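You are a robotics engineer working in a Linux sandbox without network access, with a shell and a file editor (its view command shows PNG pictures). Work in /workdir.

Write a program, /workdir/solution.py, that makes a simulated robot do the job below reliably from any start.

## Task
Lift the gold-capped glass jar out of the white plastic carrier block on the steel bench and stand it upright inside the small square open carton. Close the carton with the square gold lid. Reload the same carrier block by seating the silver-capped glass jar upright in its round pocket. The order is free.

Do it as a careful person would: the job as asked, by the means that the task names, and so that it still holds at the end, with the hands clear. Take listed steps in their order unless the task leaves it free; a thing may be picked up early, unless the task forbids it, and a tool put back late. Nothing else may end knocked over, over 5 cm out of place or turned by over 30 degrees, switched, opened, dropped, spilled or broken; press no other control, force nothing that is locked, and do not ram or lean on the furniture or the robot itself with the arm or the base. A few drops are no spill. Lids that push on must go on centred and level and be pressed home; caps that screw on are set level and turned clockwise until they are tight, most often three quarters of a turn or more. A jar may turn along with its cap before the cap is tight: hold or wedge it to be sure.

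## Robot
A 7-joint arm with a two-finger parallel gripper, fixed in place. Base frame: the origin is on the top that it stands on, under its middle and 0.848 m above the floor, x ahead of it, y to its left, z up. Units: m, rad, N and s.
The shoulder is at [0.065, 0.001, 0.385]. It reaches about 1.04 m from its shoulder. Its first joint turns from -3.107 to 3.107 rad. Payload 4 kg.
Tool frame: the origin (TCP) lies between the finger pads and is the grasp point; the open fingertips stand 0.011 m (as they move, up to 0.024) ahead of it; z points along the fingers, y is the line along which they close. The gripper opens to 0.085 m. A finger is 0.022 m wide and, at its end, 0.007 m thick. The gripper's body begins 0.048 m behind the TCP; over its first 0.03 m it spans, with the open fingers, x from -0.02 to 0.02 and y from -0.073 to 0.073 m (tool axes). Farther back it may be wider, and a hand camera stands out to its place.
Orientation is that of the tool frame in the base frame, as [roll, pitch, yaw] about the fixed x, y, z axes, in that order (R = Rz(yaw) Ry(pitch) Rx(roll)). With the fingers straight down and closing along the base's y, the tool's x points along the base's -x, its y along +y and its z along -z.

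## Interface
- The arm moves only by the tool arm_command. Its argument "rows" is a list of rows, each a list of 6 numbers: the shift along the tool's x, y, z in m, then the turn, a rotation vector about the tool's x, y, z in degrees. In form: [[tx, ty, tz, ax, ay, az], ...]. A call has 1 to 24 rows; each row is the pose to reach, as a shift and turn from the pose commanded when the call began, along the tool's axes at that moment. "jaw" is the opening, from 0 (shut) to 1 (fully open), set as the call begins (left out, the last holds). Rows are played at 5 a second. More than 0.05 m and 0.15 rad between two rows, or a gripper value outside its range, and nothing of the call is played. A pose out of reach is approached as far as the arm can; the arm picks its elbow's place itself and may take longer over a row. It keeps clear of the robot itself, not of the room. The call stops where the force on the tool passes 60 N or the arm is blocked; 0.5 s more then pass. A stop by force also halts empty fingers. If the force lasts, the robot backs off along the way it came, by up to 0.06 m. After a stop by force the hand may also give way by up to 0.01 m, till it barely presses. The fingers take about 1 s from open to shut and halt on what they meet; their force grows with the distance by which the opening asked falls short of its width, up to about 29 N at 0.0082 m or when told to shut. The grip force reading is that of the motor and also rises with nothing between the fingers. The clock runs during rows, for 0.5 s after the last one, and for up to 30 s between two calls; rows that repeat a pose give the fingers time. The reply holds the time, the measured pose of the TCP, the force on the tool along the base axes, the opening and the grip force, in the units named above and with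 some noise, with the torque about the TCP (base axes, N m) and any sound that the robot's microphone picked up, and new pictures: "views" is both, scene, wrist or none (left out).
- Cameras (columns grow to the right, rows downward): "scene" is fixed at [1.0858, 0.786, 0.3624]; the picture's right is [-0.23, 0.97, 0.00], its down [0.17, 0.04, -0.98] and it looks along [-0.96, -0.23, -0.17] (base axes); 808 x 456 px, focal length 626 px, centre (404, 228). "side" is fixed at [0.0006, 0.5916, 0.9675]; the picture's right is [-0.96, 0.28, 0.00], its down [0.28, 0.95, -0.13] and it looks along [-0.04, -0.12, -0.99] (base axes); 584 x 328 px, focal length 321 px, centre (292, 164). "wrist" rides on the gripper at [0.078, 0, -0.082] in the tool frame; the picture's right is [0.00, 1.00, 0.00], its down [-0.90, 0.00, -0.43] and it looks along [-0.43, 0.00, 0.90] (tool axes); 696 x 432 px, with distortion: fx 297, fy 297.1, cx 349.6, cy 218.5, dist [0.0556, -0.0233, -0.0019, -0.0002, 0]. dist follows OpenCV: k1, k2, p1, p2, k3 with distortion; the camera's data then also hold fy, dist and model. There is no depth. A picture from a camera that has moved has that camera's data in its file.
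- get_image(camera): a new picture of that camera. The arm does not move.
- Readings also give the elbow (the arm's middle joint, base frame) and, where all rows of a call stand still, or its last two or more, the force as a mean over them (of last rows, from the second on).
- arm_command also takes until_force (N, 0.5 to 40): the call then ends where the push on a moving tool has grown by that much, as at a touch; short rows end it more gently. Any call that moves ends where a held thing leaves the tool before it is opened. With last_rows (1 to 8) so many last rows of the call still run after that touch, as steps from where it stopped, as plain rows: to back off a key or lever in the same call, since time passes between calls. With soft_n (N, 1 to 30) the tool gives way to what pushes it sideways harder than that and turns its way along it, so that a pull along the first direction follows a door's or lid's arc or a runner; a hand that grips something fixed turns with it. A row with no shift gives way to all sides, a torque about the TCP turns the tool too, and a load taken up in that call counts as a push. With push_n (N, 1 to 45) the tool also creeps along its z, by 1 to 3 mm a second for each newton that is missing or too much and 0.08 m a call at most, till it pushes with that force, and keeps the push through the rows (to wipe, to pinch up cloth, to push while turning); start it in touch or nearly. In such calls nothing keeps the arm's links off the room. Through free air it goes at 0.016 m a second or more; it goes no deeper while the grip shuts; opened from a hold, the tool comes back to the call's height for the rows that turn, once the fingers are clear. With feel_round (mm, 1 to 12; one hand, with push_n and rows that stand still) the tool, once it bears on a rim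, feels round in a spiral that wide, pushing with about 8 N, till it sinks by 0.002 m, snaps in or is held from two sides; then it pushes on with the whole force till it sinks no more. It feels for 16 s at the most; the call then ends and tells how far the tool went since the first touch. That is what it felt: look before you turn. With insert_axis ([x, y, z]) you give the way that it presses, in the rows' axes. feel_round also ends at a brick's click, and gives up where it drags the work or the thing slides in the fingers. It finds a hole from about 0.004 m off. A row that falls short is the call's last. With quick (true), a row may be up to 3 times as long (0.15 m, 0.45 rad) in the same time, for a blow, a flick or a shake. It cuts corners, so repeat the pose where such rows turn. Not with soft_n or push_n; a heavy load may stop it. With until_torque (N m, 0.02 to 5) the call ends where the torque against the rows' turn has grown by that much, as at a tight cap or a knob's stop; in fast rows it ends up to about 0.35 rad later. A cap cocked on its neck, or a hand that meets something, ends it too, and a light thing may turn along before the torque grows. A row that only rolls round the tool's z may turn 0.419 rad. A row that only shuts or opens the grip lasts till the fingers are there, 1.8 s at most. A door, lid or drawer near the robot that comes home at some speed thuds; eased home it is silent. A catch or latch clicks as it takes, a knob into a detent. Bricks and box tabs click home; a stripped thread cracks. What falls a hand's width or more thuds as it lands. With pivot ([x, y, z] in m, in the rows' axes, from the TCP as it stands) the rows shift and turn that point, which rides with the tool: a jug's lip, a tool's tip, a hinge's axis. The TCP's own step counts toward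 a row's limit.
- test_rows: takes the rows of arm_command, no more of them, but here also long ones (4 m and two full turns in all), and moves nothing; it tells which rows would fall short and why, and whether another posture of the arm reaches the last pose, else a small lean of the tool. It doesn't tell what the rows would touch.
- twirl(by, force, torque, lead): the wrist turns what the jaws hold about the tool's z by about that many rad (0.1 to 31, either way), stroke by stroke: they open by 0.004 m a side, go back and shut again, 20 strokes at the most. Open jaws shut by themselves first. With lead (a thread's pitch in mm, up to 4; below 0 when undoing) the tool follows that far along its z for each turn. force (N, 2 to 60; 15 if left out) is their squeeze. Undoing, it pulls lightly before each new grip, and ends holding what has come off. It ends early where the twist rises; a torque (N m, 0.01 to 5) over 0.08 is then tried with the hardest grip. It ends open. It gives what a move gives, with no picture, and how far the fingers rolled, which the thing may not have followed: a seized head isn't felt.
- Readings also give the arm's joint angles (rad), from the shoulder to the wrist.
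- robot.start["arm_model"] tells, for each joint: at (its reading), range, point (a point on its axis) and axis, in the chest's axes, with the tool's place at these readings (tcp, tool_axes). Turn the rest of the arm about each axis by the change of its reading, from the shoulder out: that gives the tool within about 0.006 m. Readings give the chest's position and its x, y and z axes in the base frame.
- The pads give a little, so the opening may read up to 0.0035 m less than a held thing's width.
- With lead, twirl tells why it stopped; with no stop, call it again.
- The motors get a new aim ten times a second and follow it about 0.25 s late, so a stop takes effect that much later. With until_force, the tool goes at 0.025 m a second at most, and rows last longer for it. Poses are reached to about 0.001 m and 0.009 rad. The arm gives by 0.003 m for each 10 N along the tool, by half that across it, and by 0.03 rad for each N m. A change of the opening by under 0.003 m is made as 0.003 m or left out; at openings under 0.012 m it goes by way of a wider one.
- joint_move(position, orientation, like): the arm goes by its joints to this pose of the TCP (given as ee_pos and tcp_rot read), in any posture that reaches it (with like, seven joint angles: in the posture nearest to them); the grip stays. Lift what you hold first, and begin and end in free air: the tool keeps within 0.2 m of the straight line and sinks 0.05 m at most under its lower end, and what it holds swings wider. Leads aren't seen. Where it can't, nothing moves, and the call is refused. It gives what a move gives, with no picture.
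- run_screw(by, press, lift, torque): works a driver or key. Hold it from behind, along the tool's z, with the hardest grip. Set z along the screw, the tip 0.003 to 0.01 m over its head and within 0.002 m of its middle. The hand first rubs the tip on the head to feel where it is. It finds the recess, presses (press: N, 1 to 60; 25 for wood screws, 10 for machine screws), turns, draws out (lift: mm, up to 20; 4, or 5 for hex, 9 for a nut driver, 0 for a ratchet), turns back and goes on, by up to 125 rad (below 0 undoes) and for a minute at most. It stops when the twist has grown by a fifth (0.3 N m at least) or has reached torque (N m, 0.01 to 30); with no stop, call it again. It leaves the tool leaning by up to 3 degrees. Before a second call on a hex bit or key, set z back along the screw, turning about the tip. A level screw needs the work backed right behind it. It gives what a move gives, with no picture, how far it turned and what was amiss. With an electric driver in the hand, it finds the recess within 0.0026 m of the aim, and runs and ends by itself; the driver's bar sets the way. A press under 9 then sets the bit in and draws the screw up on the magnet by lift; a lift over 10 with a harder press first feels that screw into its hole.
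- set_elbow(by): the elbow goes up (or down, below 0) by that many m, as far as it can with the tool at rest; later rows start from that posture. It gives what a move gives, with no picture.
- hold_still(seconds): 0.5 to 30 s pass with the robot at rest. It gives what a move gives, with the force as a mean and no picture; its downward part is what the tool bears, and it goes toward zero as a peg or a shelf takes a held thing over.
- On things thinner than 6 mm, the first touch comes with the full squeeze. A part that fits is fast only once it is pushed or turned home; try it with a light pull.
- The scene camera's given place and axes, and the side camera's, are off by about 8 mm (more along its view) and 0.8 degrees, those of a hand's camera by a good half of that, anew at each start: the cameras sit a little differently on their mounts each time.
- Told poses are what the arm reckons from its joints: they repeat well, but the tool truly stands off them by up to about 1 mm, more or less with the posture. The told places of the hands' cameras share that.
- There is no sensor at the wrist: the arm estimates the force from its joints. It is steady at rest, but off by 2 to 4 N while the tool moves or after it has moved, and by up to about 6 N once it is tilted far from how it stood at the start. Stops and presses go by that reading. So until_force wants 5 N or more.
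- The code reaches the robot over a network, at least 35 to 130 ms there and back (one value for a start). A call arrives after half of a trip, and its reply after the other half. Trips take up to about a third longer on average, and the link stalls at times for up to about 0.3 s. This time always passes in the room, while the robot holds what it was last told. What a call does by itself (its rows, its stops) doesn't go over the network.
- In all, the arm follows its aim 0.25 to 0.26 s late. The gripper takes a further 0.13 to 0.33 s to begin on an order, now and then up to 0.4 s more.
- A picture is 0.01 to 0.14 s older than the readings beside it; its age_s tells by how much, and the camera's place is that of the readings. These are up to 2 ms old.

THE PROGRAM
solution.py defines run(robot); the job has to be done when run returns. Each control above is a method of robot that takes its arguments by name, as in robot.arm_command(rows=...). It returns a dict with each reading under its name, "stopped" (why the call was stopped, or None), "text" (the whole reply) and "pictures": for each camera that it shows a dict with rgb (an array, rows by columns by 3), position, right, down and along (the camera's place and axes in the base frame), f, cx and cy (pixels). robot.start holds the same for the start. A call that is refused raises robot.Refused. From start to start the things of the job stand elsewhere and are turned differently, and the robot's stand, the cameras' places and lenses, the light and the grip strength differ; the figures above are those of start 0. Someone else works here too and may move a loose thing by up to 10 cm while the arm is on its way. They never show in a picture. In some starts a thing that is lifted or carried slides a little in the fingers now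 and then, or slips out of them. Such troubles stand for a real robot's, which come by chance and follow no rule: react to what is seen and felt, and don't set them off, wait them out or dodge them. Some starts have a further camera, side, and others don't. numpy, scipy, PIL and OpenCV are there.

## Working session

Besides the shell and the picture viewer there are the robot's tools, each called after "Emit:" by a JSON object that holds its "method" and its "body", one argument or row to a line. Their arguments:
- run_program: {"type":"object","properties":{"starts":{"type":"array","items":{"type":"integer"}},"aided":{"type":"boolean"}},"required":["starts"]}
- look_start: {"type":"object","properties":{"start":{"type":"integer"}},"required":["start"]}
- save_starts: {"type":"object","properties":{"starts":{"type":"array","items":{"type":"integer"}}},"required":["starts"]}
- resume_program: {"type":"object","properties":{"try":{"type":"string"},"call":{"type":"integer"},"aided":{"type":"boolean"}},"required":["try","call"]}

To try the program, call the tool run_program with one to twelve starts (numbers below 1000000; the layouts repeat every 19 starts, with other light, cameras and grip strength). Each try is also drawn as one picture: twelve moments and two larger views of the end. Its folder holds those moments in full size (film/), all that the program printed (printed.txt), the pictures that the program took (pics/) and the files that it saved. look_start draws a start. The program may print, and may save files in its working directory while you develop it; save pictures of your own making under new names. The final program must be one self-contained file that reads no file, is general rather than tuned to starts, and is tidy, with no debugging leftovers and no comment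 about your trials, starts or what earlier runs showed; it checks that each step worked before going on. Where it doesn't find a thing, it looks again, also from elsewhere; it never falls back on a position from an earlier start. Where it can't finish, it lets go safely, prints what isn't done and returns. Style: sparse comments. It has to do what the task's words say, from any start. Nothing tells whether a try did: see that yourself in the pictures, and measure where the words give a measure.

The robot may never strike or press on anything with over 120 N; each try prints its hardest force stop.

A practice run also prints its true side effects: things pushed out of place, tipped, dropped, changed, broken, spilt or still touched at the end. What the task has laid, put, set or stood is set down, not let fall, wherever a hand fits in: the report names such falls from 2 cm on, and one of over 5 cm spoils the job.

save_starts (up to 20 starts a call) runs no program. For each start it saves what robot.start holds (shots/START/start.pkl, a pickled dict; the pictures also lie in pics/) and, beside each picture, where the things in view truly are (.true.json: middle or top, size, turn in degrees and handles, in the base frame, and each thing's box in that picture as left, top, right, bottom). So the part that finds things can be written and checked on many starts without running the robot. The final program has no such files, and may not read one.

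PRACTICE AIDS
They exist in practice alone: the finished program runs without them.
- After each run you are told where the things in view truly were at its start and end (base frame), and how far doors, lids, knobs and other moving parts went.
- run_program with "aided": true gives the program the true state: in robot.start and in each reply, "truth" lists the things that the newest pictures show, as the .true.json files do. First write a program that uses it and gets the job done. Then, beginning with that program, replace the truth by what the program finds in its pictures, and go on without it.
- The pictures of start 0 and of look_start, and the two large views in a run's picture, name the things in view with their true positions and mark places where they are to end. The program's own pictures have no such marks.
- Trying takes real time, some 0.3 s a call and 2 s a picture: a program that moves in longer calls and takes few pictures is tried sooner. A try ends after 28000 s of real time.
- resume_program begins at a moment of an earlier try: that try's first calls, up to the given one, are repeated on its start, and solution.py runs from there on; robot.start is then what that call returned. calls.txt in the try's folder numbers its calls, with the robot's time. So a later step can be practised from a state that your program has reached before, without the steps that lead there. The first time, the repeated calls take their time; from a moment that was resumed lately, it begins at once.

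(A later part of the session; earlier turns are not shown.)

```bash
cd /workdir && cat src/c_arm.py src/d_bench.py | tail -c +29001
```

```text
f, thing, spot):
        """Looks at the spot from three sides."""
        views = []
        for swing, tilt in ((-45, 45), (45, 45), (0, 15)):
            self.travel(self.overhead(at(spot, 0.05), 0.26, rad(swing), rad(tilt)))
            views.append(self.look())
        for target in (self.carton, self.carrier):
            if target.found and apart(target.top, spot) < 0.12 and np.isinf(self.spot(target)):
                self.spot(target, 0.13)
        return self.identify(thing, spot, views)

    def seek(self, thing):
        """Finds a jar or the lid again, where the bench looks changed or where it was last."""
        self.survey(self.bearing)
        spots = [p for p in novelties(self.first, self.wide, thing.top) if apart(p, SHOULDER) < 1.05][:5]
        if apart(thing.top, thing.home) < 0.06 or thing.hull[:, 2].min() < 0.01:
            spots.insert(0, thing.top)
        note('novel', np.round(spots, 3).tolist())  # dev
        tried, best, pose = [], 0.43, None
        for spot in spots + [thing.top]:
            if best < 0.58 and all(apart(spot, p) > 0.04 for p in tried):
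                tried.append(spot)
                best, pose = max((best, pose), self.examine(thing, spot), key=lambda fit: fit[0])
        if pose is None:
            return
        self.put(thing, pose)
        if pose.lean < rad(7):
            z = thing.solid.height if pose.p[2] < thing.solid.height + 0.004 else pose.p[2]
            self.put(thing, standing(at(pose.p, z), thing.yaw))
            for target in (self.carton, self.carrier):
                seat = self.seated(thing, target)
                if apart(seat.p, pose.p) < 0.007 and abs(seat.p[2] - pose.p[2]) < 0.004:
                    self.put(thing, seat, target)

    def find_all(self):
        missing = [t for t in self.things if not t.found and t.searches < 2]
        self.discover([t for t in missing if not t.seat and (t.home is None or not t.solid)])
        for thing in missing:
            if not thing.found and thing.solid and thing.home is not None:
                self.seek(thing)
            thing.searches = 0 if thing.found else thing.searches + 1
```

```bash
cd /workdir && cat src/e_job.py
```

```text
from d_bench import *  # build: drop

# ---------------------------------------------------------------- the job


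class Grip:
    """A hold on a thing: the hand's pose in the thing's frame, and the thing's width between the pads."""

    def __init__(self, thing, pose, width):
        self.thing, self.pose, self.width = thing, pose, width

    def hands(self, pose):
        """The poses of the hand for the thing in that pose, whichever way round it is taken."""
        return pose @ self.thing.turns @ self.pose

    def nearest(self, pose, hand):
        hands = self.hands(pose)
        return hands[np.sum(hands.axes * hand.axes, (1, 2)).argmax()]

    def load(self, hand):
        return hand @ self.pose.inverse()

    def spheres(self):
        corners = self.pose.inverse().points(self.thing.solid.hull)
        return np.c_[corners, np.zeros(len(corners))]

    def check(self, view):
        """Follows the thing if it has slid or turned in the fingers."""
        shape, load, across = self.thing.shape, self.load(view.hand), view.hand.axes[:, 1]

        def place(v):
            return Pose(load.p + v[0] * view.hand.ahead + v[1] * across + v[2] * UP, turn(v[3] * across) @ load.axes)

        spread = [0.003, 0.001, 0.003, 0.05]
        best = view.settle(shape, place, [np.zeros(4)], spread)
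        score = view.match(shape, place(best))[0]
        if score < 0.8 or np.linalg.norm(best[:3]) > 0.001:
            starts = [(x, 0, z, a) for x in np.arange(-4, 5) * 0.002 for z in np.arange(-7, 4) * 0.002
                      for a in rad(np.arange(-24, 25, 8))]
            other = view.settle(shape, place, starts, spread)
            if view.match(shape, place(other))[0] > score + 0.03:
                best, score = other, view.match(shape, place(other))[0]
        note('held', self.thing.name, round(score, 2), best[:3] * 1e3, np.degrees(best[3]).round(1))  # dev
        if score < 0.55:
            raise Setback(f'the {self.thing.name} no longer sits right in the fingers')
        if np.linalg.norm(best[:3]) > 0.001 or abs(best[3]) > rad(3):
            self.pose = place(best).inverse() @ view.hand
        view.hide(self.load(view.hand).points(self.thing.solid.hull), 5)


def grasp(top, az, tilt, width, depth):
    """The pose at which the pads' lowest corners reach that deep down an upright thing's sides."""
    axes = frame(az, tilt)
    behind = 0.011 * np.cos(2 * tilt) * (1 - 0.5 * np.sin(2 * tilt))
    return Pose(top - behind * unit(az) - depth * UP - fingertip(width) * axes[:, 2] + 0.011 * axes[:, 0], axes)


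def body_grips(thing):
    """Grips from all sides with their costs: deep or shallow across the thing, and on a jar also by its ends."""
    width, height = thing.solid.width, thing.solid.height
    kinds = [(0, width, height / 2, 0.012, 0), (0.5, width, min(height / 2, CAP_H / 2), 0.003, 0)]
    if thing.shape is CAP:
        kinds.append((1, height, height / 2, 0.012, np.pi / 2))
    for cost, across, depth, beyond, roll in kinds:
        for tilt in rad(np.arange(-180, 180, 15)):
            # Edge first, the lid is held near that edge, or it would jam between the fingers' links.
            back = 0.02 * np.sign(tilt) if thing.shape is LID and abs(np.cos(tilt)) < 0.7 else 0
            anchor = Pose([-back, 0, -depth], turn([roll, 0, 0]) @ frame(0, tilt))
            yield cost + 50 * abs(back), Grip(thing, anchor @ Pose((beyond - fingertip(across)) * UP), across)


def cheapest(cost, poses):
    index = np.unravel_index(np.argmin(cost), cost.shape)
    return cost[index], poses[index]


class Job(Bench):
    def __init__(self, robot):
        super().__init__(robot)
        self.steps = ((self.gold, self.carton), (self.silver, self.carrier), (self.lid, self.carton))
        self.misses, self.turned, self.trouble = [], 0.0, None

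    def reaching(self, hands, thing, run_up):
        """The effort of these poses together with a straight approach of that length."""
        return (self.effort(hands, JAW, thing) + self.effort(hands @ Pose(-run_up * UP), JAW, thing)) / 2

    def taking(self, grip, run_up=0.0):
        """Cost and pose for that grip on the thing where it is; places where the fingers were stopped cost more."""
        hands = grip.hands(grip.thing.pose)
        cost = self.reaching(hands, grip.thing, run_up)
        cost[clearance(hands, hand_spheres(grip.width), self.blocks(grip.thing)) < 0] = np.inf
        for miss in self.misses:
            cost += 4 * (apart(hands.p, miss.p) < 0.03) * (np.abs(hands.axes[..., 1] @ miss.axes[:, 1]) > 0.9)
        return cheapest(cost, hands)

    def giving(self, grip, target):
        hands = grip.hands(self.seated(grip.thing, target))
        inside = [t for t in self.things if t.seat is target]
        return cheapest(self.effort(hands, JAW, grip.thing, target, *inside), hands)

    def top_grips(self, thing):
        # The gold jar is held high, since the fingers do not fit into the carton.
        width, depth = thing.solid.width, {self.gold: 0.012, self.lid: 0.013, self.silver: 0.016}[thing]
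        return [Grip(thing, grasp(0 * UP, 0, tilt, width, depth), width) for tilt in rad(np.arange(0, 61, 5))]

    def stands(self, thing):
        self.look()
        return self.spot(thing, share=0.3) < 0.004

    def close(self, grip):
        """Shuts the fingers; the card lid bears only a light squeeze."""
        arm = self.arm
        if grip.thing is not self.lid:
            arm.jaw(grip.width - 0.006)
            return arm.width > grip.width - 0.0045
        for short in (0.0009, 0.001, 0.0012):
            arm.jaw(grip.width + 0.0035)
            arm.jaw(grip.width - short)
            if arm.squeeze() > 0.7:
                return True
        return False

    def let_go(self):
        self.held = None
        self.arm.jaw(self.arm.width + 0.012)
        self.arm.move(self.arm.pose.raised(0.03), 0.012)
        self.arm.jaw(JAW)

    def pick(self, grip, hand):
        """Lifts an upright thing; false if it has moved meanwhile or the fingers did not get round it."""
        arm, thing = self.arm, grip.thing
        if self.observe(thing, hand, 0.06) > 0.01:
            return False
        self.travel(grip.nearest(thing.pose, hand).raised(0.027))
        if not self.stands(thing):
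            return False
        hand = grip.nearest(thing.pose, hand)
        arm.move(hand.raised(0.019))
        if arm.feel(hand, 8) > 0.003:
            self.misses.append(hand)
        elif self.stands(thing) and self.close(grip) and self.stands(thing):
            grip.pose = thing.pose.inverse() @ arm.hand
            self.held, deep = grip, thing.seat is self.carrier
            self.put(thing, thing.pose)
            grip.check(self.view)
            arm.move(arm.pose.raised(0.04 if deep else 0.02), 0.01)
            return True
        self.let_go()
        return False

    def has_left(self, target):
        """Whether a new look, past the held thing, shows that the target has been moved."""
        score, share = self.look().match(target.shape, target.pose)
        note('above', round(score, 2), round(share, 2))  # dev
        if share > 0.3:
            return score < 0.4
        seen = self.sighting(target, 0.13, 0.45)
        return bool(seen) and apart(seen.top, target.top) > 0.02

    def place(self, target):
        """Lowers the held thing into its seat, and lets go once it is home."""
        arm, grip = self.arm, self.held
        thing = grip.thing
        depth = target.z + thing.solid.height - self.seated(thing, target).p[2]
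        for _ in range(4):
            cost, hand = self.giving(grip, target)
            if np.isinf(cost):
                raise Setback(f'the {target.name} is out of reach')
            if self.observe(target, hand.raised(depth), 0.014) > 0.01:
                continue
            seat = self.seated(thing, target)
            self.travel(grip.nearest(seat, hand).raised(depth + 0.012))
            if self.has_left(target):
                continue
            goal = grip.nearest(seat, hand)
            short = excess(BOX_H + 0.0015, lowest(goal, hand_spheres(arm.width))) if thing is self.gold else -0.001
            arm.move(goal.raised(depth + 0.004), 0.01, rest=1)
            left = arm.feel(goal.raised(short), 9)
            if target is self.carrier and 0.004 < left < depth - 0.005:
                arm.wiggle()
            gone = self.has_left(target)
            load = grip.load(arm.hand)
            note('in', round(left, 4), load.p - seat.p, np.degrees(load.lean).round(1))  # dev
            if not gone and load.p[2] < seat.p[2] + short + 0.005 and load.lean < rad(7):
                self.put(thing, seat, target)
                target.sightings = []
                return self.let_go()
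            arm.move(arm.pose.raised(goal.p[2] + depth + 0.014 - arm.pose.p[2]), 0.01)
        raise Setback(f'the {thing.name} did not go home')

    def rests(self, thing):
        """Poses on the bare bench for the thing, with their costs, which include the regrips to stand it up."""
        line = np.arange(-0.3, 0.3, 0.035)
        spots = at(np.mean(self.homes(), 0), 0) + np.array([(x, y, 0) for x in line for y in line])
        spots = spots[outside(spots, self.homes()) < 0.03]
        cost = (10 * np.median([v.busy(spots[:, None] + ring(0.01, 0.07)) for v in self.wide], 0)
                + 60 * excess(0.085, distance(spots, self.blocks(thing))) + apart(spots, thing.top))
        best = np.argsort(cost + 10 * excess(apart(spots, SHOULDER), 0.6))[:20]
        sides = [turn([0, a, 0]) for a in rad([0, 90, -90, 180])]
        poses = stack([standing(spots[k], yaw) @ Pose(-(thing.solid.hull @ side[2]).min() * UP, side)
                       for k in best for side in sides for yaw in rad(np.arange(0, 360, 15))])
        cost = np.repeat(cost[best], len(poses.p) // len(best))
        holds = [(extra, poses @ standing(0 * UP, half) @ grip.pose)
                 for extra, grip in body_grips(thing) for half in (0, np.pi)]
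        efforts = [(extra + self.reaching(hands, thing, RUN_UP), self.effort(hands, JAW, thing)) for extra, hands in holds]
        total = np.where(poses.lean < 1, cost, np.inf)
        for _ in range(2):
            onward = np.min([take + (total + give).min() for take, give in efforts], 0)
            total = np.minimum(total, cost + 1 + onward)
        return total, poses

    def resting(self, grip, rests):
        cost, poses = rests
        return cheapest(cost + self.effort(poses @ grip.pose, JAW, grip.thing), poses)

    def set_down(self):
        """Sets the held thing down on a free spot, upright if the hand can turn that far."""
        grip = self.held
        cost, rest = self.resting(grip, self.rests(grip.thing))
        note('rest', round(cost, 2), rest.p, np.degrees(rest.lean).round())  # dev
        if np.isinf(cost):
            return self.lower()
        self.travel((rest @ grip.pose).raised(0.025))
        self.arm.feel((rest @ grip.pose).raised(-0.002), 8)
        self.put(grip.thing, rest, found=False)
        self.let_go()

    def lower(self):
        """Lowers the held thing right where it is until something bears it, and lets go."""
        arm, grip = self.arm, self.held
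        arm.feel(arm.pose.raised(-lowest(arm.pose, self.spheres())), 8)
        self.put(grip.thing, grip.load(arm.hand), found=False)
        self.let_go()

    def right(self, thing):
        """Takes a thing that lies, leans or stands badly, and sets it down better."""
        arm, rests, options = self.arm, self.rests(thing), []
        for extra, grip in body_grips(thing):
            cost, hand = self.taking(grip, RUN_UP)
            if np.isfinite(cost):
                options.append((cost + extra + self.resting(grip, rests)[0], grip, hand))
        cost, grip, hand = min(options, key=lambda o: o[0], default=(np.inf, None, None))
        if np.isinf(cost):
            return self.drag(thing)
        note('right', thing.name, round(cost, 2), hand.p, hand.axes[:, 2], hand.axes[:, 1], grip.pose.p, grip.width)  # dev
        self.misses.append(hand)
        self.travel(hand @ Pose(-RUN_UP * UP))
        score = thing.solid.match([self.look()], thing.pose[None], 1.5)[0]
        note('  there', round(score, 2))  # dev
        if score < 0.2:
            raise self.lose(thing, 'is not where it was')
        if arm.feel(hand, 8) < 0.005 and self.close(grip):
            self.held = grip
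            self.misses.pop()
            self.put(thing, thing.pose)
            arm.move(arm.pose.raised(0.03), 0.01)
            return self.set_down()
        arm.jaw(JAW)
        arm.move(hand @ Pose(-RUN_UP * UP), 0.012)
        raise self.lose(thing, 'could not be gripped')

    def press(self, spots, force, thing, *below):
        """Sets the shut fingertips down on the thing at the handiest of these spots; gives the height of the touch."""
        hands = stack([grasp(spot, radial(spot) + swing, tilt, 0, 0) for spot in spots
                       for swing in rad(np.arange(-60, 61, 15)) for tilt in rad(np.arange(0, 61, 5))])
        cost, hand = cheapest(self.effort(hands, 0, thing, *below), hands)
        if np.isinf(cost):
            raise Setback(f'the {thing.name} is out of reach')
        self.arm.jaw(0)
        self.travel(hand.raised(thing.hull[:, 2].max() + 0.015 - lowest(hand, hand_spheres(0))))
        self.arm.feel(hand.raised(-0.006), force)
        note('pressed', lowest(self.arm.hand, hand_spheres(0)).round(4), self.arm.reply['force'])  # dev
        return lowest(self.arm.hand, hand_spheres(0))

    def drag(self, thing):
        """Slides a thing that the fingers cannot get round towards free bench nearer to the robot."""
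        middle, blocks, ways = thing.hull.mean(0), self.blocks(thing), circle(0.06, 0, 24)[0]
        gaps = distance(thing.hull + np.multiply.outer([0, 0.3, 0.6, 1], ways)[:, :, None], blocks).min(-1)
        cost = (excess(0.07, gaps[-1]) + excess(outside(middle + ways, self.homes()), 0)
                + 2 * excess(apart(middle + ways, SHOULDER), 0.75))
        cost[gaps.min(0) < np.minimum(gaps[0], 0.01) - 0.002] = np.inf
        if np.isinf(cost.min()) or distance(middle[None], blocks) < -0.01:
            thing.tries = TRIES
            raise Setback(f'the {thing.name} is stuck')
        way = ways[cost.argmin()]
        note('drag', way)  # dev
        self.press(middle + circle(0.02 if thing is self.lid else 0, 0, 8)[0] @ thing.pose.axes.T, 6, thing)
        self.put(thing, thing.pose.shifted(way), found=False)
        start = self.arm.hand.raised(-0.003)
        self.arm.play(start.towards(start.shifted(way), 0.006))
        self.arm.move(self.arm.hand.raised(0.04))

    def turn_carton(self):
        """Turns the carton a little between the open fingers, so that the lid can be brought square to it."""
        arm, carton = self.arm, self.carton
        if self.observe(carton, self.overhead(carton.top, 0.2, 0)) > 0.01:
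            return
        before = carton.yaw
        askew = wrap(before - radial(carton.top), np.pi / 2)
        sense, by = -np.sign(askew), min(abs(askew), rad(20) - self.turned)
        # The open fingers pass the carton 15 degrees off square, and touch it at 24.
        headings = radial(carton.top) + askew + sense * np.array([rad(15), rad(24) + by, rad(12) + by])
        ways = [stack([grasp(carton.top, az, tilt, JAW, 0.014) for az in headings]) for tilt in rad(np.arange(0, 61, 5))]
        cost, hands = cheapest(self.effort(stack(ways), JAW, carton, self.gold).max(1), stack(ways))
        if np.isinf(cost) or by < rad(4):
            raise Setback('the carton is out of reach')
        self.travel(hands[0].raised(0.03))
        if self.stands(carton) and arm.feel(hands[0], 8) < 0.004:
            arm.move(hands[1], 0.008, rest=1)
            arm.move(hands[2], 0.008)
        arm.move(arm.pose.raised(0.04), 0.012)
        self.observe(carton, arm.pose)
        self.turned += abs(wrap(carton.yaw - before, np.pi / 2))
        note('turned', np.degrees([askew, self.turned]).round(), carton.top)  # dev

    def confirm(self, thing, target):
        """Makes sure that the thing is home, and presses the lid down."""
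        view = self.overhead(thing.top, 0.2, rad(15) * (thing.tries % 3 - 1))
        self.observe(thing, view)
        if thing is self.lid:
            touch = self.press([thing.top], 10, thing, target, self.gold)
            self.arm.move(self.arm.pose.raised(0.04))
            self.arm.jaw(JAW)
            self.observe(thing, self.arm.pose, 0.03)
            home = abs(touch - thing.z + 0.002) < 0.006
        else:
            if np.isinf(self.spot(target, share=0.5)):
                self.observe(target, view)
            home = apart(thing.top, target.top) < 0.008
        note('confirm', thing.name, home, round(thing.sightings[-1].height - thing.z, 4))  # dev
        if not home or abs(thing.sightings[-1].height - thing.z) > 0.005:
            raise self.lose(thing, 'is not home')
        thing.checked = True

    def advance(self, thing, target):
        """Does the next thing that brings this step on."""
        self.arm.jaw(JAW)
        if thing.seat is target:
            return self.confirm(thing, target)
        if not thing.upright:
            return self.right(thing)
        options = [(self.giving(grip, target)[0], *self.taking(grip), grip) for grip in self.top_grips(thing)]
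        if np.isinf(min(o[0] for o in options)):
            if thing is not self.lid:
                raise Setback(f'the {target.name} is out of reach')
            return self.turn_carton()
        give, take, hand, grip = min(options, key=lambda o: o[0] + o[1])
        note('plan', thing.name, round(take, 2), round(give, 2), hand.axes[:, 2])  # dev
        if give + take > min(o[0] for o in options) + 5:
            return self.drag(thing) if thing is self.lid else self.right(thing)
        if self.pick(grip, hand):
            self.place(target)

    def undone(self):
        return [(thing, target) for thing, target in self.steps if not (thing.seat is target and thing.checked)]

    def next_step(self):
        gold_in = self.steps[0] not in self.undone()
        pocket_free = not self.gold.found or apart(self.gold.top, self.carrier.top) > 0.05
        for thing, target in self.undone():
            ready = {self.gold: True, self.silver: pocket_free, self.lid: gold_in}[thing]
            if ready and thing.found and target.found and thing.tries < TRIES:
                thing.tries += 1
                return thing, target
        return None

    def work(self):
        while True:
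            if self.held:
                self.set_down()
            self.find_all()
            step = self.next_step()
            if step:
                self.advance(*step)
            elif all(t.found or t.searches >= 2 for t in self.things):
                return

    def recover(self):
        trouble, self.trouble = self.trouble, None
        if self.held and isinstance(trouble, Slipped):
            self.put(self.held.thing, self.held.load(self.arm.hand), found=False)
            self.held = None
            self.arm.jaw(JAW)
        for thing in self.things:
            thing.found = thing.found and thing.upright
        self.arm.rise(self.arm.pose.p[2] + 0.03)

    def finish(self):
        if self.held:
            self.lower()
        self.arm.rise(0.25)

    def persist(self, action, attempts):
        for _ in range(attempts):
            try:
                if self.trouble:
                    self.recover()
                return action()
            except Setback as setback:
                note('SETBACK', setback)  # dev
                self.trouble = setback


def run(robot):
    job = Job(robot)
    job.persist(job.work, 20)
    job.persist(job.finish, 3)
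    for thing, target in job.undone():
        print(f'Not done: the {thing.name} is not confirmed in its place at the {target.name}.')
```

Emit:
{"method": "run_program", "body": {
  "starts": [400,401,402,403,404,405,406,407,408,409]
}}

```text
start 400: the program ran to its end; ended at 310 s after 186 calls; force stops 0; side effects: none; picture: runs/038_start400/film.png
truly, at the start (base frame, m): gold-capped cream jar middle [0.025, 0.5, 0.083], turned -90.0 degrees; gift box top [0.04, 0.854, 0.003], turned -143.0 degrees; carton lid middle [0.14, 0.664, 0.008], turned -15.0 degrees; jar carton middle [0.04, 0.854, 0.027], turned -143.0 degrees; silver-capped cream jar middle [0.21, 0.54, 0.021], turned -90.0 degrees; puck top [0.025, 0.5, 0.062], turned -90.0 degrees; jar cap middle [0.025, 0.5, 0.1], turned -90.0 degrees; jar puck middle [0.025, 0.5, 0.044], turned -90.0 degrees
truly, at the end (base frame, m): gift box top [0.041, 0.857, 0.003], turned -143.0 degrees; carton lid middle [0.039, 0.857, 0.05], turned 36.0 degrees; jar carton middle [0.041, 0.857, 0.027], turned -143.0 degrees; puck top [0.023, 0.5, 0.062], turned -90.0 degrees; jar cap middle [0.04, 0.858, 0.042], turned -93.0 degrees; jar cap middle [0.023, 0.5, 0.1], turned -70.0 degrees; jar puck middle [0.023, 0.5, 0.044], turned -90.0 degrees; inner plug middle [0.364, 0.736, 0.007], turned -90.0 degrees; packing tray middle [0.4, 0.885, 0.015], turned 0.0 degrees; inner plug middle [0.364, 0.672, 0.007], turned -90.0 degrees
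truly, parts that move: press ram slides from 0 (shut) to 56 (open) mm: -0 at the start, -0 to -0 on the way, -0 at the end; check scale tare button slides from 0 (shut) to 2 (open) mm: -0 at the start, -0 to -0 on the way, -0 at the end; outfeed start button slides from 0 (shut) to 3 (open) mm: -0 at the start, -0 to -0 on the way, -0 at the end; capper button slides from 0 (shut) to 3 (open) mm: -0 at the start, -0 to -0 on the way, -0 at the end

start 401: the program ran to its end; ended at 289 s after 175 calls; force stops 0; side effects: none; picture: runs/038_start401/film.png
truly, at the start (base frame, m): gold-capped cream jar middle [0.025, 0.5, 0.083], turned -90.0 degrees; gift box top [0.044, 0.722, 0.003], turned -170.0 degrees; carton lid middle [0.185, 0.755, 0.008], turned 39.0 degrees; jar carton middle [0.044, 0.722, 0.027], turned -170.0 degrees; silver-capped cream jar middle [0.21, 0.54, 0.021], turned -90.0 degrees; puck top [0.025, 0.5, 0.062], turned -90.0 degrees; jar cap middle [0.025, 0.5, 0.1], turned -90.0 degrees; jar puck middle [0.025, 0.5, 0.044], turned -90.0 degrees; jar cap middle [0.21, 0.54, 0.038], turned -90.0 degrees; check scale tare button middle [0.179, 0.29, 0.019], slid to -0.0 (shut 0.0, open 0.002); check scale middle [0.265, 0.345, 0.009], turned -90.0 degrees; outfeed start button middle [0.205, 0.18, 0.068], slid to -0.0 (shut 0.0, open 0.003); inner plug middle [0.364, 0.543, 0.007], turned -90.0 degrees
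truly, at the end (base frame, m): gift box top [0.044, 0.722, 0.003], turned -170.0 degrees; carton lid middle [0.043, 0.722, 0.05], turned 100.0 degrees; jar carton middle [0.044, 0.722, 0.027], turned -170.0 degrees; silver-capped cream jar middle [0.025, 0.5, 0.083], turned -70.0 degrees; puck top [0.025, 0.5, 0.062], turned -90.0 degrees; jar cap middle [0.044, 0.723, 0.042], turned -90.0 degrees; jar cap middle [0.025, 0.5, 0.1], turned -70.0 degrees; jar puck middle [0.025, 0.5, 0.044], turned -90.0 degrees; inner plug middle [0.364, 0.736, 0.007], turned -90.0 degrees; inner plug middle [0.364, 0.672, 0.007], turned -90.0 degrees; inner plug middle [0.364, 0.607, 0.007], turned -90.0 degrees; inner plug middle [0.364, 0.543, 0.007], turned -90.0 degrees; closure tray middle [0.4, 0.64, 0.006], turned -90.0 degrees
truly, parts that move: check scale tare button slides from 0 (shut) to 2 (open) mm: -0 at the start, -0 to -0 on the way, -0 at the end; outfeed start button slides from 0 (shut) to 3 (open) mm: -0 at the start, -0 to -0 on the way, -0 at the end; press lever turns from 0 (shut) to 90 (open) degrees: -0 at the start, -0 to -0 on the way, -0 at the end; press ram slides from 0 (shut) to 56 (open) mm: -0 at the start, -0 to -0 on the way, -0 at the end; capper button slides from 0 (shut) to 3 (open) mm: -0 at the start, -0 to -0 on the way, -0 at the end; outfeed stop button slides from 0 (shut) to 3 (open) mm: -0 at the start, -0 to -0 on the way, -0 at the end; counter reset button slides from 0 (shut) to 3 (open) mm: -0 at the start, -0 to -0 on the way, -0 at the end

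start 402: the program ran to its end; ended at 291 s after 178 calls; force stops 0; side effects: none; picture: runs/038_start402/film.png
truly, at the start (base frame, m): gold-capped cream jar middle [0.025, 0.5, 0.083], turned -90.0 degrees; gift box top [-0.016, 0.704, 0.003], turned -128.0 degrees; carton lid middle [0.152, 0.848, 0.008], turned 9.0 degrees; jar carton middle [-0.016, 0.704, 0.027], turned -128.0 degrees; silver-capped cream jar middle [0.21, 0.54, 0.021], turned -90.0 degrees; puck top [0.025, 0.5, 0.062], turned -90.0 degrees; jar cap middle [0.025, 0.5, 0.1], turned -90.0 degrees; jar cap middle [0.21, 0.54, 0.038], turned -90.0 degrees; press lever middle [0.455, 0.322, 0.302], turned to -0.0 degrees (shut 0.0, open 90.0); jar puck middle [0.025, 0.5, 0.044], turned -90.0 degrees; press ram middle [0.46, 0.36, 0.185], slid to -0.0 (shut 0.0, open 0.056); check scale tare button middle [0.179, 0.29, 0.019], slid to -0.0 (shut 0.0, open 0.002); check scale middle [0.265, 0.345, 0.009], turned -90.0 degrees; outfeed start button middle [0.205, 0.18, 0.068], slid to -0.0 (shut 0.0, open 0.003); capper button middle [0.29, 0.185, 0.068], slid to -0.0 (shut 0.0, open 0.003); inner plug middle [0.364, 0.543, 0.007], turned -90.0 degrees
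truly, at the end (base frame, m): gift box top [-0.03, 0.625, 0.003], turned -130.0 degrees; carton lid middle [-0.031, 0.624, 0.05], turned 50.0 degrees; jar carton middle [-0.03, 0.625, 0.027], turned -130.0 degrees; silver-capped cream jar middle [0.025, 0.5, 0.083], turned -70.0 degrees; puck top [0.025, 0.5, 0.062], turned -90.0 degrees; jar cap middle [0.025, 0.5, 0.1], turned -70.0 degrees; jar cap middle [-0.031, 0.626, 0.042], turned -80.0 degrees; jar puck middle [0.025, 0.5, 0.044], turned -90.0 degrees
truly, parts that move: press lever turns from 0 (shut) to 90 (open) degrees: -0 at the start, -0 to -0 on the way, -0 at the end; press ram slides from 0 (shut) to 56 (open) mm: -0 at the start, -0 to -0 on the way, -0 at the end; check scale tare button slides from 0 (shut) to 2 (open) mm: -0 at the start, -0 to -0 on the way, -0 at the end; outfeed start button slides from 0 (shut) to 3 (open) mm: -0 at the start, -0 to -0 on the way, -0 at the end; capper button slides from 0 (shut) to 3 (open) mm: -0 at the start, -0 to -0 on the way, -0 at the end; outfeed stop button slides from 0 (shut) to 3 (open) mm: -0 at the start, -0 to -0 on the way, -0 at the end; counter reset button slides from 0 (shut) to 3 (open) mm: -0 at the start, -0 to -0 on the way, -0 at the end

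start 403: the program did not end by itself; ended at 222 s after 139 calls; force stops 0; side effects: gift lid is still touched; picture: runs/038_start403/film.png
truly, at the start (base frame, m): gold-capped cream jar middle [0.55, -0.025, 0.083], turned 180.0 degrees; gift box top [0.833, 0.026, 0.003], turned 46.0 degrees; carton lid middle [0.969, -0.142, 0.008], turned 80.0 degrees; jar carton middle [0.833, 0.026, 0.027], turned 46.0 degrees; silver-capped cream jar middle [0.59, -0.21, 0.021], turned 180.0 degrees; puck top [0.55, -0.025, 0.062], turned 180.0 degrees; jar cap middle [0.55, -0.025, 0.1], turned 180.0 degrees
truly, at the end (base frame, m): gift box top [0.833, 0.026, 0.003], turned 46.0 degrees; carton lid middle [0.969, -0.143, 0.028], turned 80.0 degrees; jar carton middle [0.833, 0.026, 0.027], turned 46.0 degrees; puck top [0.55, -0.026, 0.062], turned 180.0 degrees; jar cap middle [0.833, 0.027, 0.042], turned -174.0 degrees; seals drawer middle [1.13, -0.053, -0.11], slid to 0.0 (shut 0.0, open 0.34); packing tray middle [0.935, -0.4, 0.015], turned -90.0 degrees; inner plug middle [0.786, -0.364, 0.007], turned 180.0 degrees; inner plug middle [0.722, -0.364, 0.007], turned 180.0 degrees; jar cap middle [0.786, -0.435, 0.015], turned 180.0 degrees; purge cup middle [1.21, -0.4, 0.028], turned 180.0 degrees; clamp wing nut middle [1.272, -0.274, 0.175], turned to 0.0 degrees (shut 0.0, open 180.0); closure tray middle [0.69, -0.4, 0.006], turned 180.0 degrees; inner plug middle [0.657, -0.364, 0.007], turned 180.0 degrees; jar cap middle [0.722, -0.435, 0.015], turned 180.0 degrees; nozzle clamp middle [1.31, -0.283, 0.176], turned to 0.0 degrees (shut 0.0, open 40.0)
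truly, parts that move: press lever turns from 0 (shut) to 90 (open) degrees: -0 at the start, -0 to -0 on the way, -0 at the end; seals drawer slides from 0 (shut) to 340 (open) mm: 0 at the start, 0 to 0 on the way, 0 at the end; packing drawer slides from 0 (shut) to 340 (open) mm: 0 at the start, 0 to 0 on the way, 0 at the end; check scale tare button slides from 0 (shut) to 2 (open) mm: -0 at the start, -0 to -0 on the way, -0 at the end; outfeed start button slides from 0 (shut) to 3 (open) mm: -0 at the start, -0 to -0 on the way, -0 at the end; capper button slides from 0 (shut) to 3 (open) mm: -0 at the start, -0 to -0 on the way, -0 at the end; outfeed stop button slides from 0 (shut) to 3 (open) mm: -0 at the start, -0 to -0 on the way, -0 at the end; press ram slides from 0 (shut) to 56 (open) mm: -0 at the start, -0 to -0 on the way, -0 at the end

start 404: the program ran to its end; ended at 292 s after 175 calls; force stops 0; side effects: none; picture: runs/038_start404/film.png
truly, at the start (base frame, m): gold-capped cream jar middle [0.025, 0.5, 0.083], turned -90.0 degrees; gift box top [-0.018, 0.762, 0.003], turned 155.0 degrees; carton lid middle [0.209, 0.721, 0.008], turned -112.0 degrees; jar carton middle [-0.018, 0.762, 0.027], turned 155.0 degrees; silver-capped cream jar middle [0.21, 0.54, 0.021], turned -90.0 degrees; puck top [0.025, 0.5, 0.062], turned -90.0 degrees; jar cap middle [0.025, 0.5, 0.1], turned -90.0 degrees; jar puck middle [0.025, 0.5, 0.044], turned -90.0 degrees; jar cap middle [0.21, 0.54, 0.038], turned -90.0 degrees; check scale tare button middle [0.179, 0.29, 0.019], slid to -0.0 (shut 0.0, open 0.002)
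truly, at the end (base frame, m): gift box top [-0.017, 0.764, 0.003], turned 155.0 degrees; carton lid middle [-0.017, 0.764, 0.05], turned -115.0 degrees; jar carton middle [-0.017, 0.764, 0.027], turned 155.0 degrees; puck top [0.023, 0.5, 0.062], turned -90.0 degrees; jar cap middle [-0.017, 0.767, 0.042], turned -85.0 degrees; jar cap middle [0.023, 0.5, 0.1], turned -70.0 degrees; jar puck middle [0.023, 0.5, 0.044], turned -90.0 degrees
truly, parts that move: check scale tare button slides from 0 (shut) to 2 (open) mm: -0 at the start, -0 to -0 on the way, -0 at the end; press lever turns from 0 (shut) to 90 (open) degrees: -0 at the start, -0 to -0 on the way, -0 at the end; press ram slides from 0 (shut) to 56 (open) mm: -0 at the start, -0 to -0 on the way, -0 at the end; outfeed start button slides from 0 (shut) to 3 (open) mm: -0 at the start, -0 to -0 on the way, -0 at the end; capper button slides from 0 (shut) to 3 (open) mm: -0 at the start, -0 to -0 on the way, -0 at the end; outfeed stop button slides from 0 (shut) to 3 (open) mm: -0 at the start, -0 to -0 on the way, -0 at the end; counter reset button slides from 0 (shut) to 3 (open) mm: -0 at the start, -0 to -0 on the way, -0 at the end

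start 405: the program ran to its end; ended at 295 s after 182 calls; force stops 0; side effects: none; picture: runs/038_start405/film.png
truly, at the start (base frame, m): gold-capped cream jar middle [0.025, 0.5, 0.083], turned -90.0 degrees; gift box top [0.07, 0.79, 0.003], turned -176.0 degrees; carton lid middle [0.23, 0.881, 0.008], turned -133.0 degrees; jar carton middle [0.07, 0.79, 0.027], turned -176.0 degrees; silver-capped cream jar middle [0.21, 0.54, 0.021], turned -90.0 degrees; puck top [0.025, 0.5, 0.062], turned -90.0 degrees; press lever middle [0.455, 0.322, 0.302], turned to -0.0 degrees (shut 0.0, open 90.0); press ram middle [0.46, 0.36, 0.185], slid to -0.0 (shut 0.0, open 0.056); capper button middle [0.29, 0.185, 0.068], slid to -0.0 (shut 0.0, open 0.003); counter reset button middle [0.29, 0.125, 0.068], slid to -0.0 (shut 0.0, open 0.003); outfeed start button middle [0.205, 0.18, 0.068], slid to -0.0 (shut 0.0, open 0.003); check scale middle [0.265, 0.345, 0.009], turned -90.0 degrees; outfeed stop button middle [0.205, 0.12, 0.068], slid to -0.0 (shut 0.0, open 0.003); outfeed speed dial middle [0.315, 0.055, 0.072], turned to 60.0 degrees (shut 0.0, open 120.0); check scale tare button middle [0.179, 0.29, 0.019], slid to -0.0 (shut 0.0, open 0.002); gripper lift switch middle [0.205, 0.045, 0.072], turned to 0.0 degrees (shut 0.0, open 90.0)
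truly, at the end (base frame, m): gift box top [0.07, 0.793, 0.003], turned -176.0 degrees; carton lid middle [0.07, 0.791, 0.05], turned -86.0 degrees; jar carton middle [0.07, 0.793, 0.027], turned -176.0 degrees; silver-capped cream jar middle [0.025, 0.5, 0.083], turned -70.0 degrees; puck top [0.025, 0.5, 0.062], turned -90.0 degrees; jar cap middle [0.07, 0.795, 0.042], turned -86.0 degrees; jar cap middle [0.025, 0.5, 0.1], turned -70.0 degrees; jar puck middle [0.025, 0.5, 0.044], turned -90.0 degrees; inner plug middle [0.364, 0.736, 0.007], turned -90.0 degrees; inner plug middle [0.364, 0.672, 0.007], turned -90.0 degrees; packing tray middle [0.4, 0.885, 0.015], turned 0.0 degrees; inner plug middle [0.364, 0.607, 0.007], turned -90.0 degrees; jar cap middle [0.435, 0.736, 0.015], turned -90.0 degrees; closure tray middle [0.4, 0.64, 0.006], turned -90.0 degrees; jar cap middle [0.435, 0.672, 0.015], turned -90.0 degrees
truly, parts that move: press lever turns from 0 (shut) to 90 (open) degrees: -0 at the start, -0 to -0 on the way, -0 at the end; press ram slides from 0 (shut) to 56 (open) mm: -0 at the start, -0 to -0 on the way, -0 at the end; capper button slides from 0 (shut) to 3 (open) mm: -0 at the start, -0 to -0 on the way, -0 at the end; counter reset button slides from 0 (shut) to 3 (open) mm: -0 at the start, -0 to -0 on the way, -0 at the end; outfeed start button slides from 0 (shut) to 3 (open) mm: -0 at the start, -0 to -0 on the way, -0 at the end; outfeed stop button slides from 0 (shut) to 3 (open) mm: -0 at the start, -0 to -0 on the way, -0 at the end; outfeed speed dial turns from 0 (shut) to 120 (open) degrees: 60 at the start, 60 to 60 on the way, 60 at the end; check scale tare button slides from 0 (shut) to 2 (open) mm: -0 at the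 start, -0 to -0 on the way, -0 at the end

start 406: the program ran to its end; ended at 290 s after 178 calls; force stops 0; side effects: none; picture: runs/038_start406/film.png
truly, at the start (base frame, m): gift box top [0.041, 0.582, 0.003], turned -74.0 degrees; carton lid middle [0.147, 0.715, 0.008], turned 57.0 degrees; jar carton middle [0.041, 0.582, 0.027], turned -74.0 degrees; silver-capped cream jar middle [0.21, 0.49, 0.021], turned -90.0 degrees; puck top [0.025, 0.45, 0.062], turned -90.0 degrees; press lever middle [0.455, 0.272, 0.302], turned to -0.0 degrees (shut 0.0, open 90.0); press ram middle [0.46, 0.31, 0.185], slid to -0.0 (shut 0.0, open 0.056); jar cap middle [0.21, 0.49, 0.038], turned -90.0 degrees; jar cap middle [0.025, 0.45, 0.1], turned -90.0 degrees; check scale middle [0.265, 0.295, 0.009], turned -90.0 degrees; check scale tare button middle [0.179, 0.24, 0.019], slid to -0.0 (shut 0.0, open 0.002); inner plug middle [0.364, 0.493, 0.007], turned -90.0 degrees; capper button middle [0.29, 0.135, 0.068], slid to -0.0 (shut 0.0, open 0.003); outfeed start button middle [0.205, 0.13, 0.068], slid to -0.0 (shut 0.0, open 0.003); jar puck middle [0.025, 0.45, 0.044], turned -90.0 degrees; jar cap middle [0.435, 0.493, 0.015], turned -90.0 degrees
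truly, at the end (base frame, m): gift box top [-0.014, 0.619, 0.003], turned -79.0 degrees; carton lid middle [-0.014, 0.618, 0.05], turned 101.0 degrees; jar carton middle [-0.014, 0.619, 0.027], turned -79.0 degrees; silver-capped cream jar middle [0.024, 0.45, 0.083], turned -70.0 degrees; puck top [0.024, 0.45, 0.062], turned -90.0 degrees; jar cap middle [-0.015, 0.618, 0.042], turned -79.0 degrees; jar cap middle [0.024, 0.45, 0.1], turned -70.0 degrees; jar puck middle [0.024, 0.45, 0.044], turned -90.0 degrees; packing drawer middle [0.052, 0.47, -0.11], slid to 0.0 (shut 0.0, open 0.34)
truly, parts that move: press lever turns from 0 (shut) to 90 (open) degrees: -0 at the start, -0 to -0 on the way, -0 at the end; press ram slides from 0 (shut) to 56 (open) mm: -0 at the start, -0 to -0 on the way, -0 at the end; check scale tare button slides from 0 (shut) to 2 (open) mm: -0 at the start, -0 to -0 on the way, -0 at the end; capper button slides from 0 (shut) to 3 (open) mm: -0 at the start, -0 to -0 on the way, -0 at the end; outfeed start button slides from 0 (shut) to 3 (open) mm: -0 at the start, -0 to -0 on the way, -0 at the end; packing drawer slides from 0 (shut) to 340 (open) mm: 0 at the start, 0 to 0 on the way, 0 at the end; outfeed stop button slides from 0 (shut) to 3 (open) mm: -0 at the start, -0 to -0 on the way, -0 at the end; counter reset button slides from 0 (shut) to 3 (open) mm: -0 at the start, -0 to -0 on the way, -0 at the end

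start 407: the program ran to its end; ended at 585 s after 309 calls; force stops 0; side effects: none; picture: runs/038_start407/film.png
truly, at the start (base frame, m): gold-capped cream jar middle [0.025, 0.55, 0.083], turned -90.0 degrees; gift box top [0.04, 0.872, 0.003], turned 63.0 degrees; carton lid middle [0.19, 0.883, 0.008], turned 22.0 degrees; jar carton middle [0.04, 0.872, 0.027], turned 63.0 degrees; silver-capped cream jar middle [0.21, 0.59, 0.021], turned -90.0 degrees; puck top [0.025, 0.55, 0.062], turned -90.0 degrees; jar cap middle [0.025, 0.55, 0.1], turned -90.0 degrees; check scale tare button middle [0.179, 0.34, 0.019], slid to -0.0 (shut 0.0, open 0.002); jar cap middle [0.21, 0.59, 0.038], turned -90.0 degrees; jar puck middle [0.025, 0.55, 0.044], turned -90.0 degrees; outfeed start button middle [0.205, 0.23, 0.068], slid to -0.0 (shut 0.0, open 0.003); check scale middle [0.265, 0.395, 0.009], turned -90.0 degrees; press ram middle [0.46, 0.41, 0.185], slid to -0.0 (shut 0.0, open 0.056); capper button middle [0.29, 0.235, 0.068], slid to -0.0 (shut 0.0, open 0.003); outfeed stop button middle [0.205, 0.17, 0.068], slid to -0.0 (shut 0.0, open 0.003); counter reset button middle [0.29, 0.175, 0.068], slid to -0.0 (shut 0.0, open 0.003)
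truly, at the end (base frame, m): gift box top [0.04, 0.872, 0.003], turned 63.0 degrees; carton lid middle [0.04, 0.873, 0.05], turned -27.0 degrees; jar carton middle [0.04, 0.872, 0.027], turned 63.0 degrees; silver-capped cream jar middle [0.025, 0.554, 0.083], turned -121.0 degrees; puck top [0.025, 0.554, 0.062], turned -96.0 degrees; jar cap middle [0.039, 0.876, 0.042], turned -87.0 degrees; jar cap middle [0.025, 0.554, 0.1], turned -121.0 degrees; jar puck middle [0.025, 0.554, 0.044], turned -96.0 degrees; inner plug middle [0.364, 0.786, 0.007], turned -90.0 degrees; inner plug middle [0.364, 0.722, 0.007], turned -90.0 degrees; packing tray middle [0.4, 0.935, 0.015], turned 0.0 degrees; seals drawer middle [0.053, 1.13, -0.11], slid to 0.0 (shut 0.0, open 0.34)
truly, parts that move: check scale tare button slides from 0 (shut) to 2 (open) mm: -0 at the start, -0 to -0 on the way, -0 at the end; outfeed start button slides from 0 (shut) to 3 (open) mm: -0 at the start, -0 to -0 on the way, -0 at the end; press ram slides from 0 (shut) to 56 (open) mm: -0 at the start, -0 to -0 on the way, -0 at the end; capper button slides from 0 (shut) to 3 (open) mm: -0 at the start, -0 to -0 on the way, -0 at the end; outfeed stop button slides from 0 (shut) to 3 (open) mm: -0 at the start, -0 to -0 on the way, -0 at the end; counter reset button slides from 0 (shut) to 3 (open) mm: -0 at the start, -0 to -0 on the way, -0 at the end; packing drawer slides from 0 (shut) to 340 (open) mm: 0 at the start, 0 to 0 on the way, 0 at the end; seals drawer slides from 0 (shut) to 340 (open) mm: 0 at the start, 0 to 0 on the way, 0 at the end

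start 408: the program ran to its end; ended at 296 s after 183 calls; force stops 0; side effects: none; picture: runs/038_start408/film.png
truly, at the start (base frame, m): gold-capped cream jar middle [0.025, 0.5, 0.083], turned -90.0 degrees; gift box top [0.059, 0.755, 0.003], turned -139.0 degrees; carton lid middle [0.198, 0.747, 0.008], turned 145.0 degrees; jar carton middle [0.059, 0.755, 0.027], turned -139.0 degrees; silver-capped cream jar middle [0.21, 0.54, 0.021], turned -90.0 degrees; puck top [0.025, 0.5, 0.062], turned -90.0 degrees; jar cap middle [0.025, 0.5, 0.1], turned -90.0 degrees; jar puck middle [0.025, 0.5, 0.044], turned -90.0 degrees; jar cap middle [0.21, 0.54, 0.038], turned -90.0 degrees; check scale tare button middle [0.179, 0.29, 0.019], slid to -0.0 (shut 0.0, open 0.002); packing drawer middle [0.052, 0.52, -0.11], slid to 0.0 (shut 0.0, open 0.34)
truly, at the end (base frame, m): gift box top [0.059, 0.756, 0.003], turned -140.0 degrees; carton lid middle [0.059, 0.757, 0.05], turned -140.0 degrees; jar carton middle [0.059, 0.756, 0.027], turned -140.0 degrees; silver-capped cream jar middle [0.026, 0.499, 0.083], turned -70.0 degrees; puck top [0.026, 0.499, 0.062], turned -90.0 degrees; jar cap middle [0.059, 0.759, 0.042], turned -89.0 degrees; jar cap middle [0.026, 0.499, 0.1], turned -70.0 degrees; jar puck middle [0.026, 0.499, 0.044], turned -90.0 degrees; inner plug middle [0.364, 0.736, 0.007], turned -90.0 degrees; inner plug middle [0.364, 0.672, 0.007], turned -90.0 degrees; inner plug middle [0.364, 0.607, 0.007], turned -90.0 degrees; closure tray middle [0.4, 0.64, 0.006], turned -90.0 degrees; packing tray middle [0.4, 0.885, 0.015], turned 0.0 degrees; jar cap middle [0.435, 0.736, 0.015], turned -90.0 degrees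; inner plug middle [0.364, 0.543, 0.007], turned -90.0 degrees; jar cap middle [0.435, 0.672, 0.015], turned -90.0 degrees
truly, parts that move: check scale tare button slides from 0 (shut) to 2 (open) mm: -0 at the start, -0 to -0 on the way, -0 at the end; packing drawer slides from 0 (shut) to 340 (open) mm: 0 at the start, 0 to 0 on the way, 0 at the end; press lever turns from 0 (shut) to 90 (open) degrees: -0 at the start, -0 to -0 on the way, -0 at the end; press ram slides from 0 (shut) to 56 (open) mm: -0 at the start, -0 to -0 on the way, -0 at the end; outfeed start button slides from 0 (shut) to 3 (open) mm: -0 at the start, -0 to -0 on the way, -0 at the end; capper button slides from 0 (shut) to 3 (open) mm: -0 at the start, -0 to -0 on the way, -0 at the end; outfeed stop button slides from 0 (shut) to 3 (open) mm: -0 at the start, -0 to -0 on the way, -0 at the end; counter reset button slides from 0 (shut) to 3 (open) mm: -0 at the start, -0 to -0 on the way, -0 at the end

start 409: the program ran to its end; ended at 706 s after 372 calls; force stops 0; side effects: none; picture: runs/038_start409/film.png
truly, at the start (base frame, m): gold-capped cream jar middle [0.025, 0.5, 0.083], turned -90.0 degrees; gift box top [-0.008, 0.623, 0.003], turned -79.0 degrees; carton lid middle [0.21, 0.643, 0.008], turned -173.0 degrees; jar carton middle [-0.008, 0.623, 0.027], turned -79.0 degrees; silver-capped cream jar middle [0.21, 0.54, 0.021], turned -90.0 degrees; puck top [0.025, 0.5, 0.062], turned -90.0 degrees; jar cap middle [0.025, 0.5, 0.1], turned -90.0 degrees; jar puck middle [0.025, 0.5, 0.044], turned -90.0 degrees
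truly, at the end (base frame, m): gift box top [-0.009, 0.624, 0.003], turned -79.0 degrees; carton lid middle [-0.009, 0.624, 0.05], turned -170.0 degrees; jar carton middle [-0.009, 0.624, 0.027], turned -79.0 degrees; silver-capped cream jar middle [0.025, 0.5, 0.083], turned 45.0 degrees; puck top [0.025, 0.5, 0.062], turned -90.0 degrees; jar cap middle [0.025, 0.5, 0.1], turned 45.0 degrees; jar cap middle [-0.012, 0.625, 0.042], turned -89.0 degrees; jar puck middle [0.025, 0.5, 0.044], turned -90.0 degrees; inner plug middle [0.364, 0.607, 0.007], turned -90.0 degrees; check scale tare button middle [0.179, 0.29, 0.019], slid to -0.0 (shut 0.0, open 0.002); inner plug middle [0.364, 0.672, 0.007], turned -90.0 degrees
truly, parts that move: press lever turns from 0 (shut) to 90 (open) degrees: -0 at the start, -0 to -0 on the way, -0 at the end; press ram slides from 0 (shut) to 56 (open) mm: -0 at the start, -0 to -0 on the way, -0 at the end; check scale tare button slides from 0 (shut) to 2 (open) mm: -0 at the start, -0 to -0 on the way, -0 at the end; outfeed start button slides from 0 (shut) to 3 (open) mm: -0 at the start, -0 to -0 on the way, -0 at the end; capper button slides from 0 (shut) to 3 (open) mm: -0 at the start, -0 to -0 on the way, -0 at the end; outfeed stop button slides from 0 (shut) to 3 (open) mm: -0 at the start, -0 to -0 on the way, -0 at the end; counter reset button slides from 0 (shut) to 3 (open) mm: -0 at the start, -0 to -0 on the way, -0 at the end; gripper lift switch turns from 0 (shut) to 90 (open) degrees: 0 at the start, 0 to 0 on the way, 0 at the end
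```

```bash
cd /workdir && ls runs/038_start403 && tail -30 runs/038_start403/printed.txt | cut -c1-300; echo ---; tail -25 runs/038_start403/log.txt | cut -c1-220; echo ---; tail -8 runs/038_start403/calls.txt | cut -c1-250
```

```text
calls.txt
film
film.png
log.txt
pics
printed.txt
solution.py
---
116   jaw 0.085 0.0851 0.1
116 travel False [0. 0.] 0.0
118   follow 2 [ 0.4734 -0.0431  0.2108] [-0.27  0.41 -0.12  2.14 -0.14  0.35  0.51] 0.02 195.7
119   play [ 0.4732 -0.043   0.2105] [-0.2059 -0.2957  0.2468] [-1.9, 0.4, 0.1] 0.0851 0.1 
120 spot silver-capped jar 0.012 [([0.5498, -0.0273], 0.93, 1.0, -1.2)]
120 spot carrier block 0.012 [([0.5497, -0.0268], 0.95, 1.0, 1.1)]
120 confirm silver-capped jar True -0.0013
121   jaw 0.085 0.0851 0.0
121 plan lid 0.29 0.56 [ 0.7549 -0.1299 -0.6428]
121 travel False [0. 0.] 0.0
125   follow 4 [ 0.9467 -0.1405  0.0812] [-0.14  1.36  0.04  0.87 -0.22  0.04  0.16] 0.11 206.0
126   play [ 0.9469 -0.1405  0.0804] [-0.08    0.1114 -0.6255] [-2.4, -1.9, -1.0] 0.0851 0.1 
127 spot lid 0.012 [([0.9672, -0.1429], 0.98, 1.0, 0.6)]
127 travel True [0. 0.] 0.0
128   play [ 0.9645 -0.1424  0.0474] [ 0.1042 -0.2542  0.1745] [-5.0, -0.4, -1.0] 0.0851 0.1 
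129 spot lid 0.012 [([0.9671, -0.143], 0.98, 1.0, 0.1)]
130   play [ 0.9644 -0.1425  0.0394] [-0.0191 -0.4927 -0.6255] [-3.0, -1.1, -1.7] 0.0851 0.0 
132   play [ 0.9644 -0.1425  0.0204] [0.6809 0.1073 0.1745] [-1.2, -1.2, -0.1] 0.0851 0.1 
133 spot lid 0.012 [([0.9671, -0.143], 0.97, 0.73, -0.0)]
134   jaw 0.08050000000000002 0.0812 0.1
135   jaw 0.07610000000000001 0.0767 1.6
137   squeeze [1.6, 1.5, 1.3]
138 spot lid 0.012 [([0.9671, -0.1438], 0.98, 0.64, -0.1), ([0.9677, -0.1402], 0.66, 0.66, -0.0)]
138 held lid 0.97 [0.1074 0.1074 0.0669] -0.5
139   play [ 0.9644 -0.1425  0.0404] [-0.1191  0.7073 -0.1255] [-1.6, -2.0, -0.4] 0.0767 2.6 
---
132 214.3 s arm_command
133 215.3 s arm_command
134 216.8 s arm_command
135 217.9 s arm_command
136 218.7 s arm_command
137 219.4 s arm_command
138 220.4 s arm_command
139 221.8 s arm_command
```

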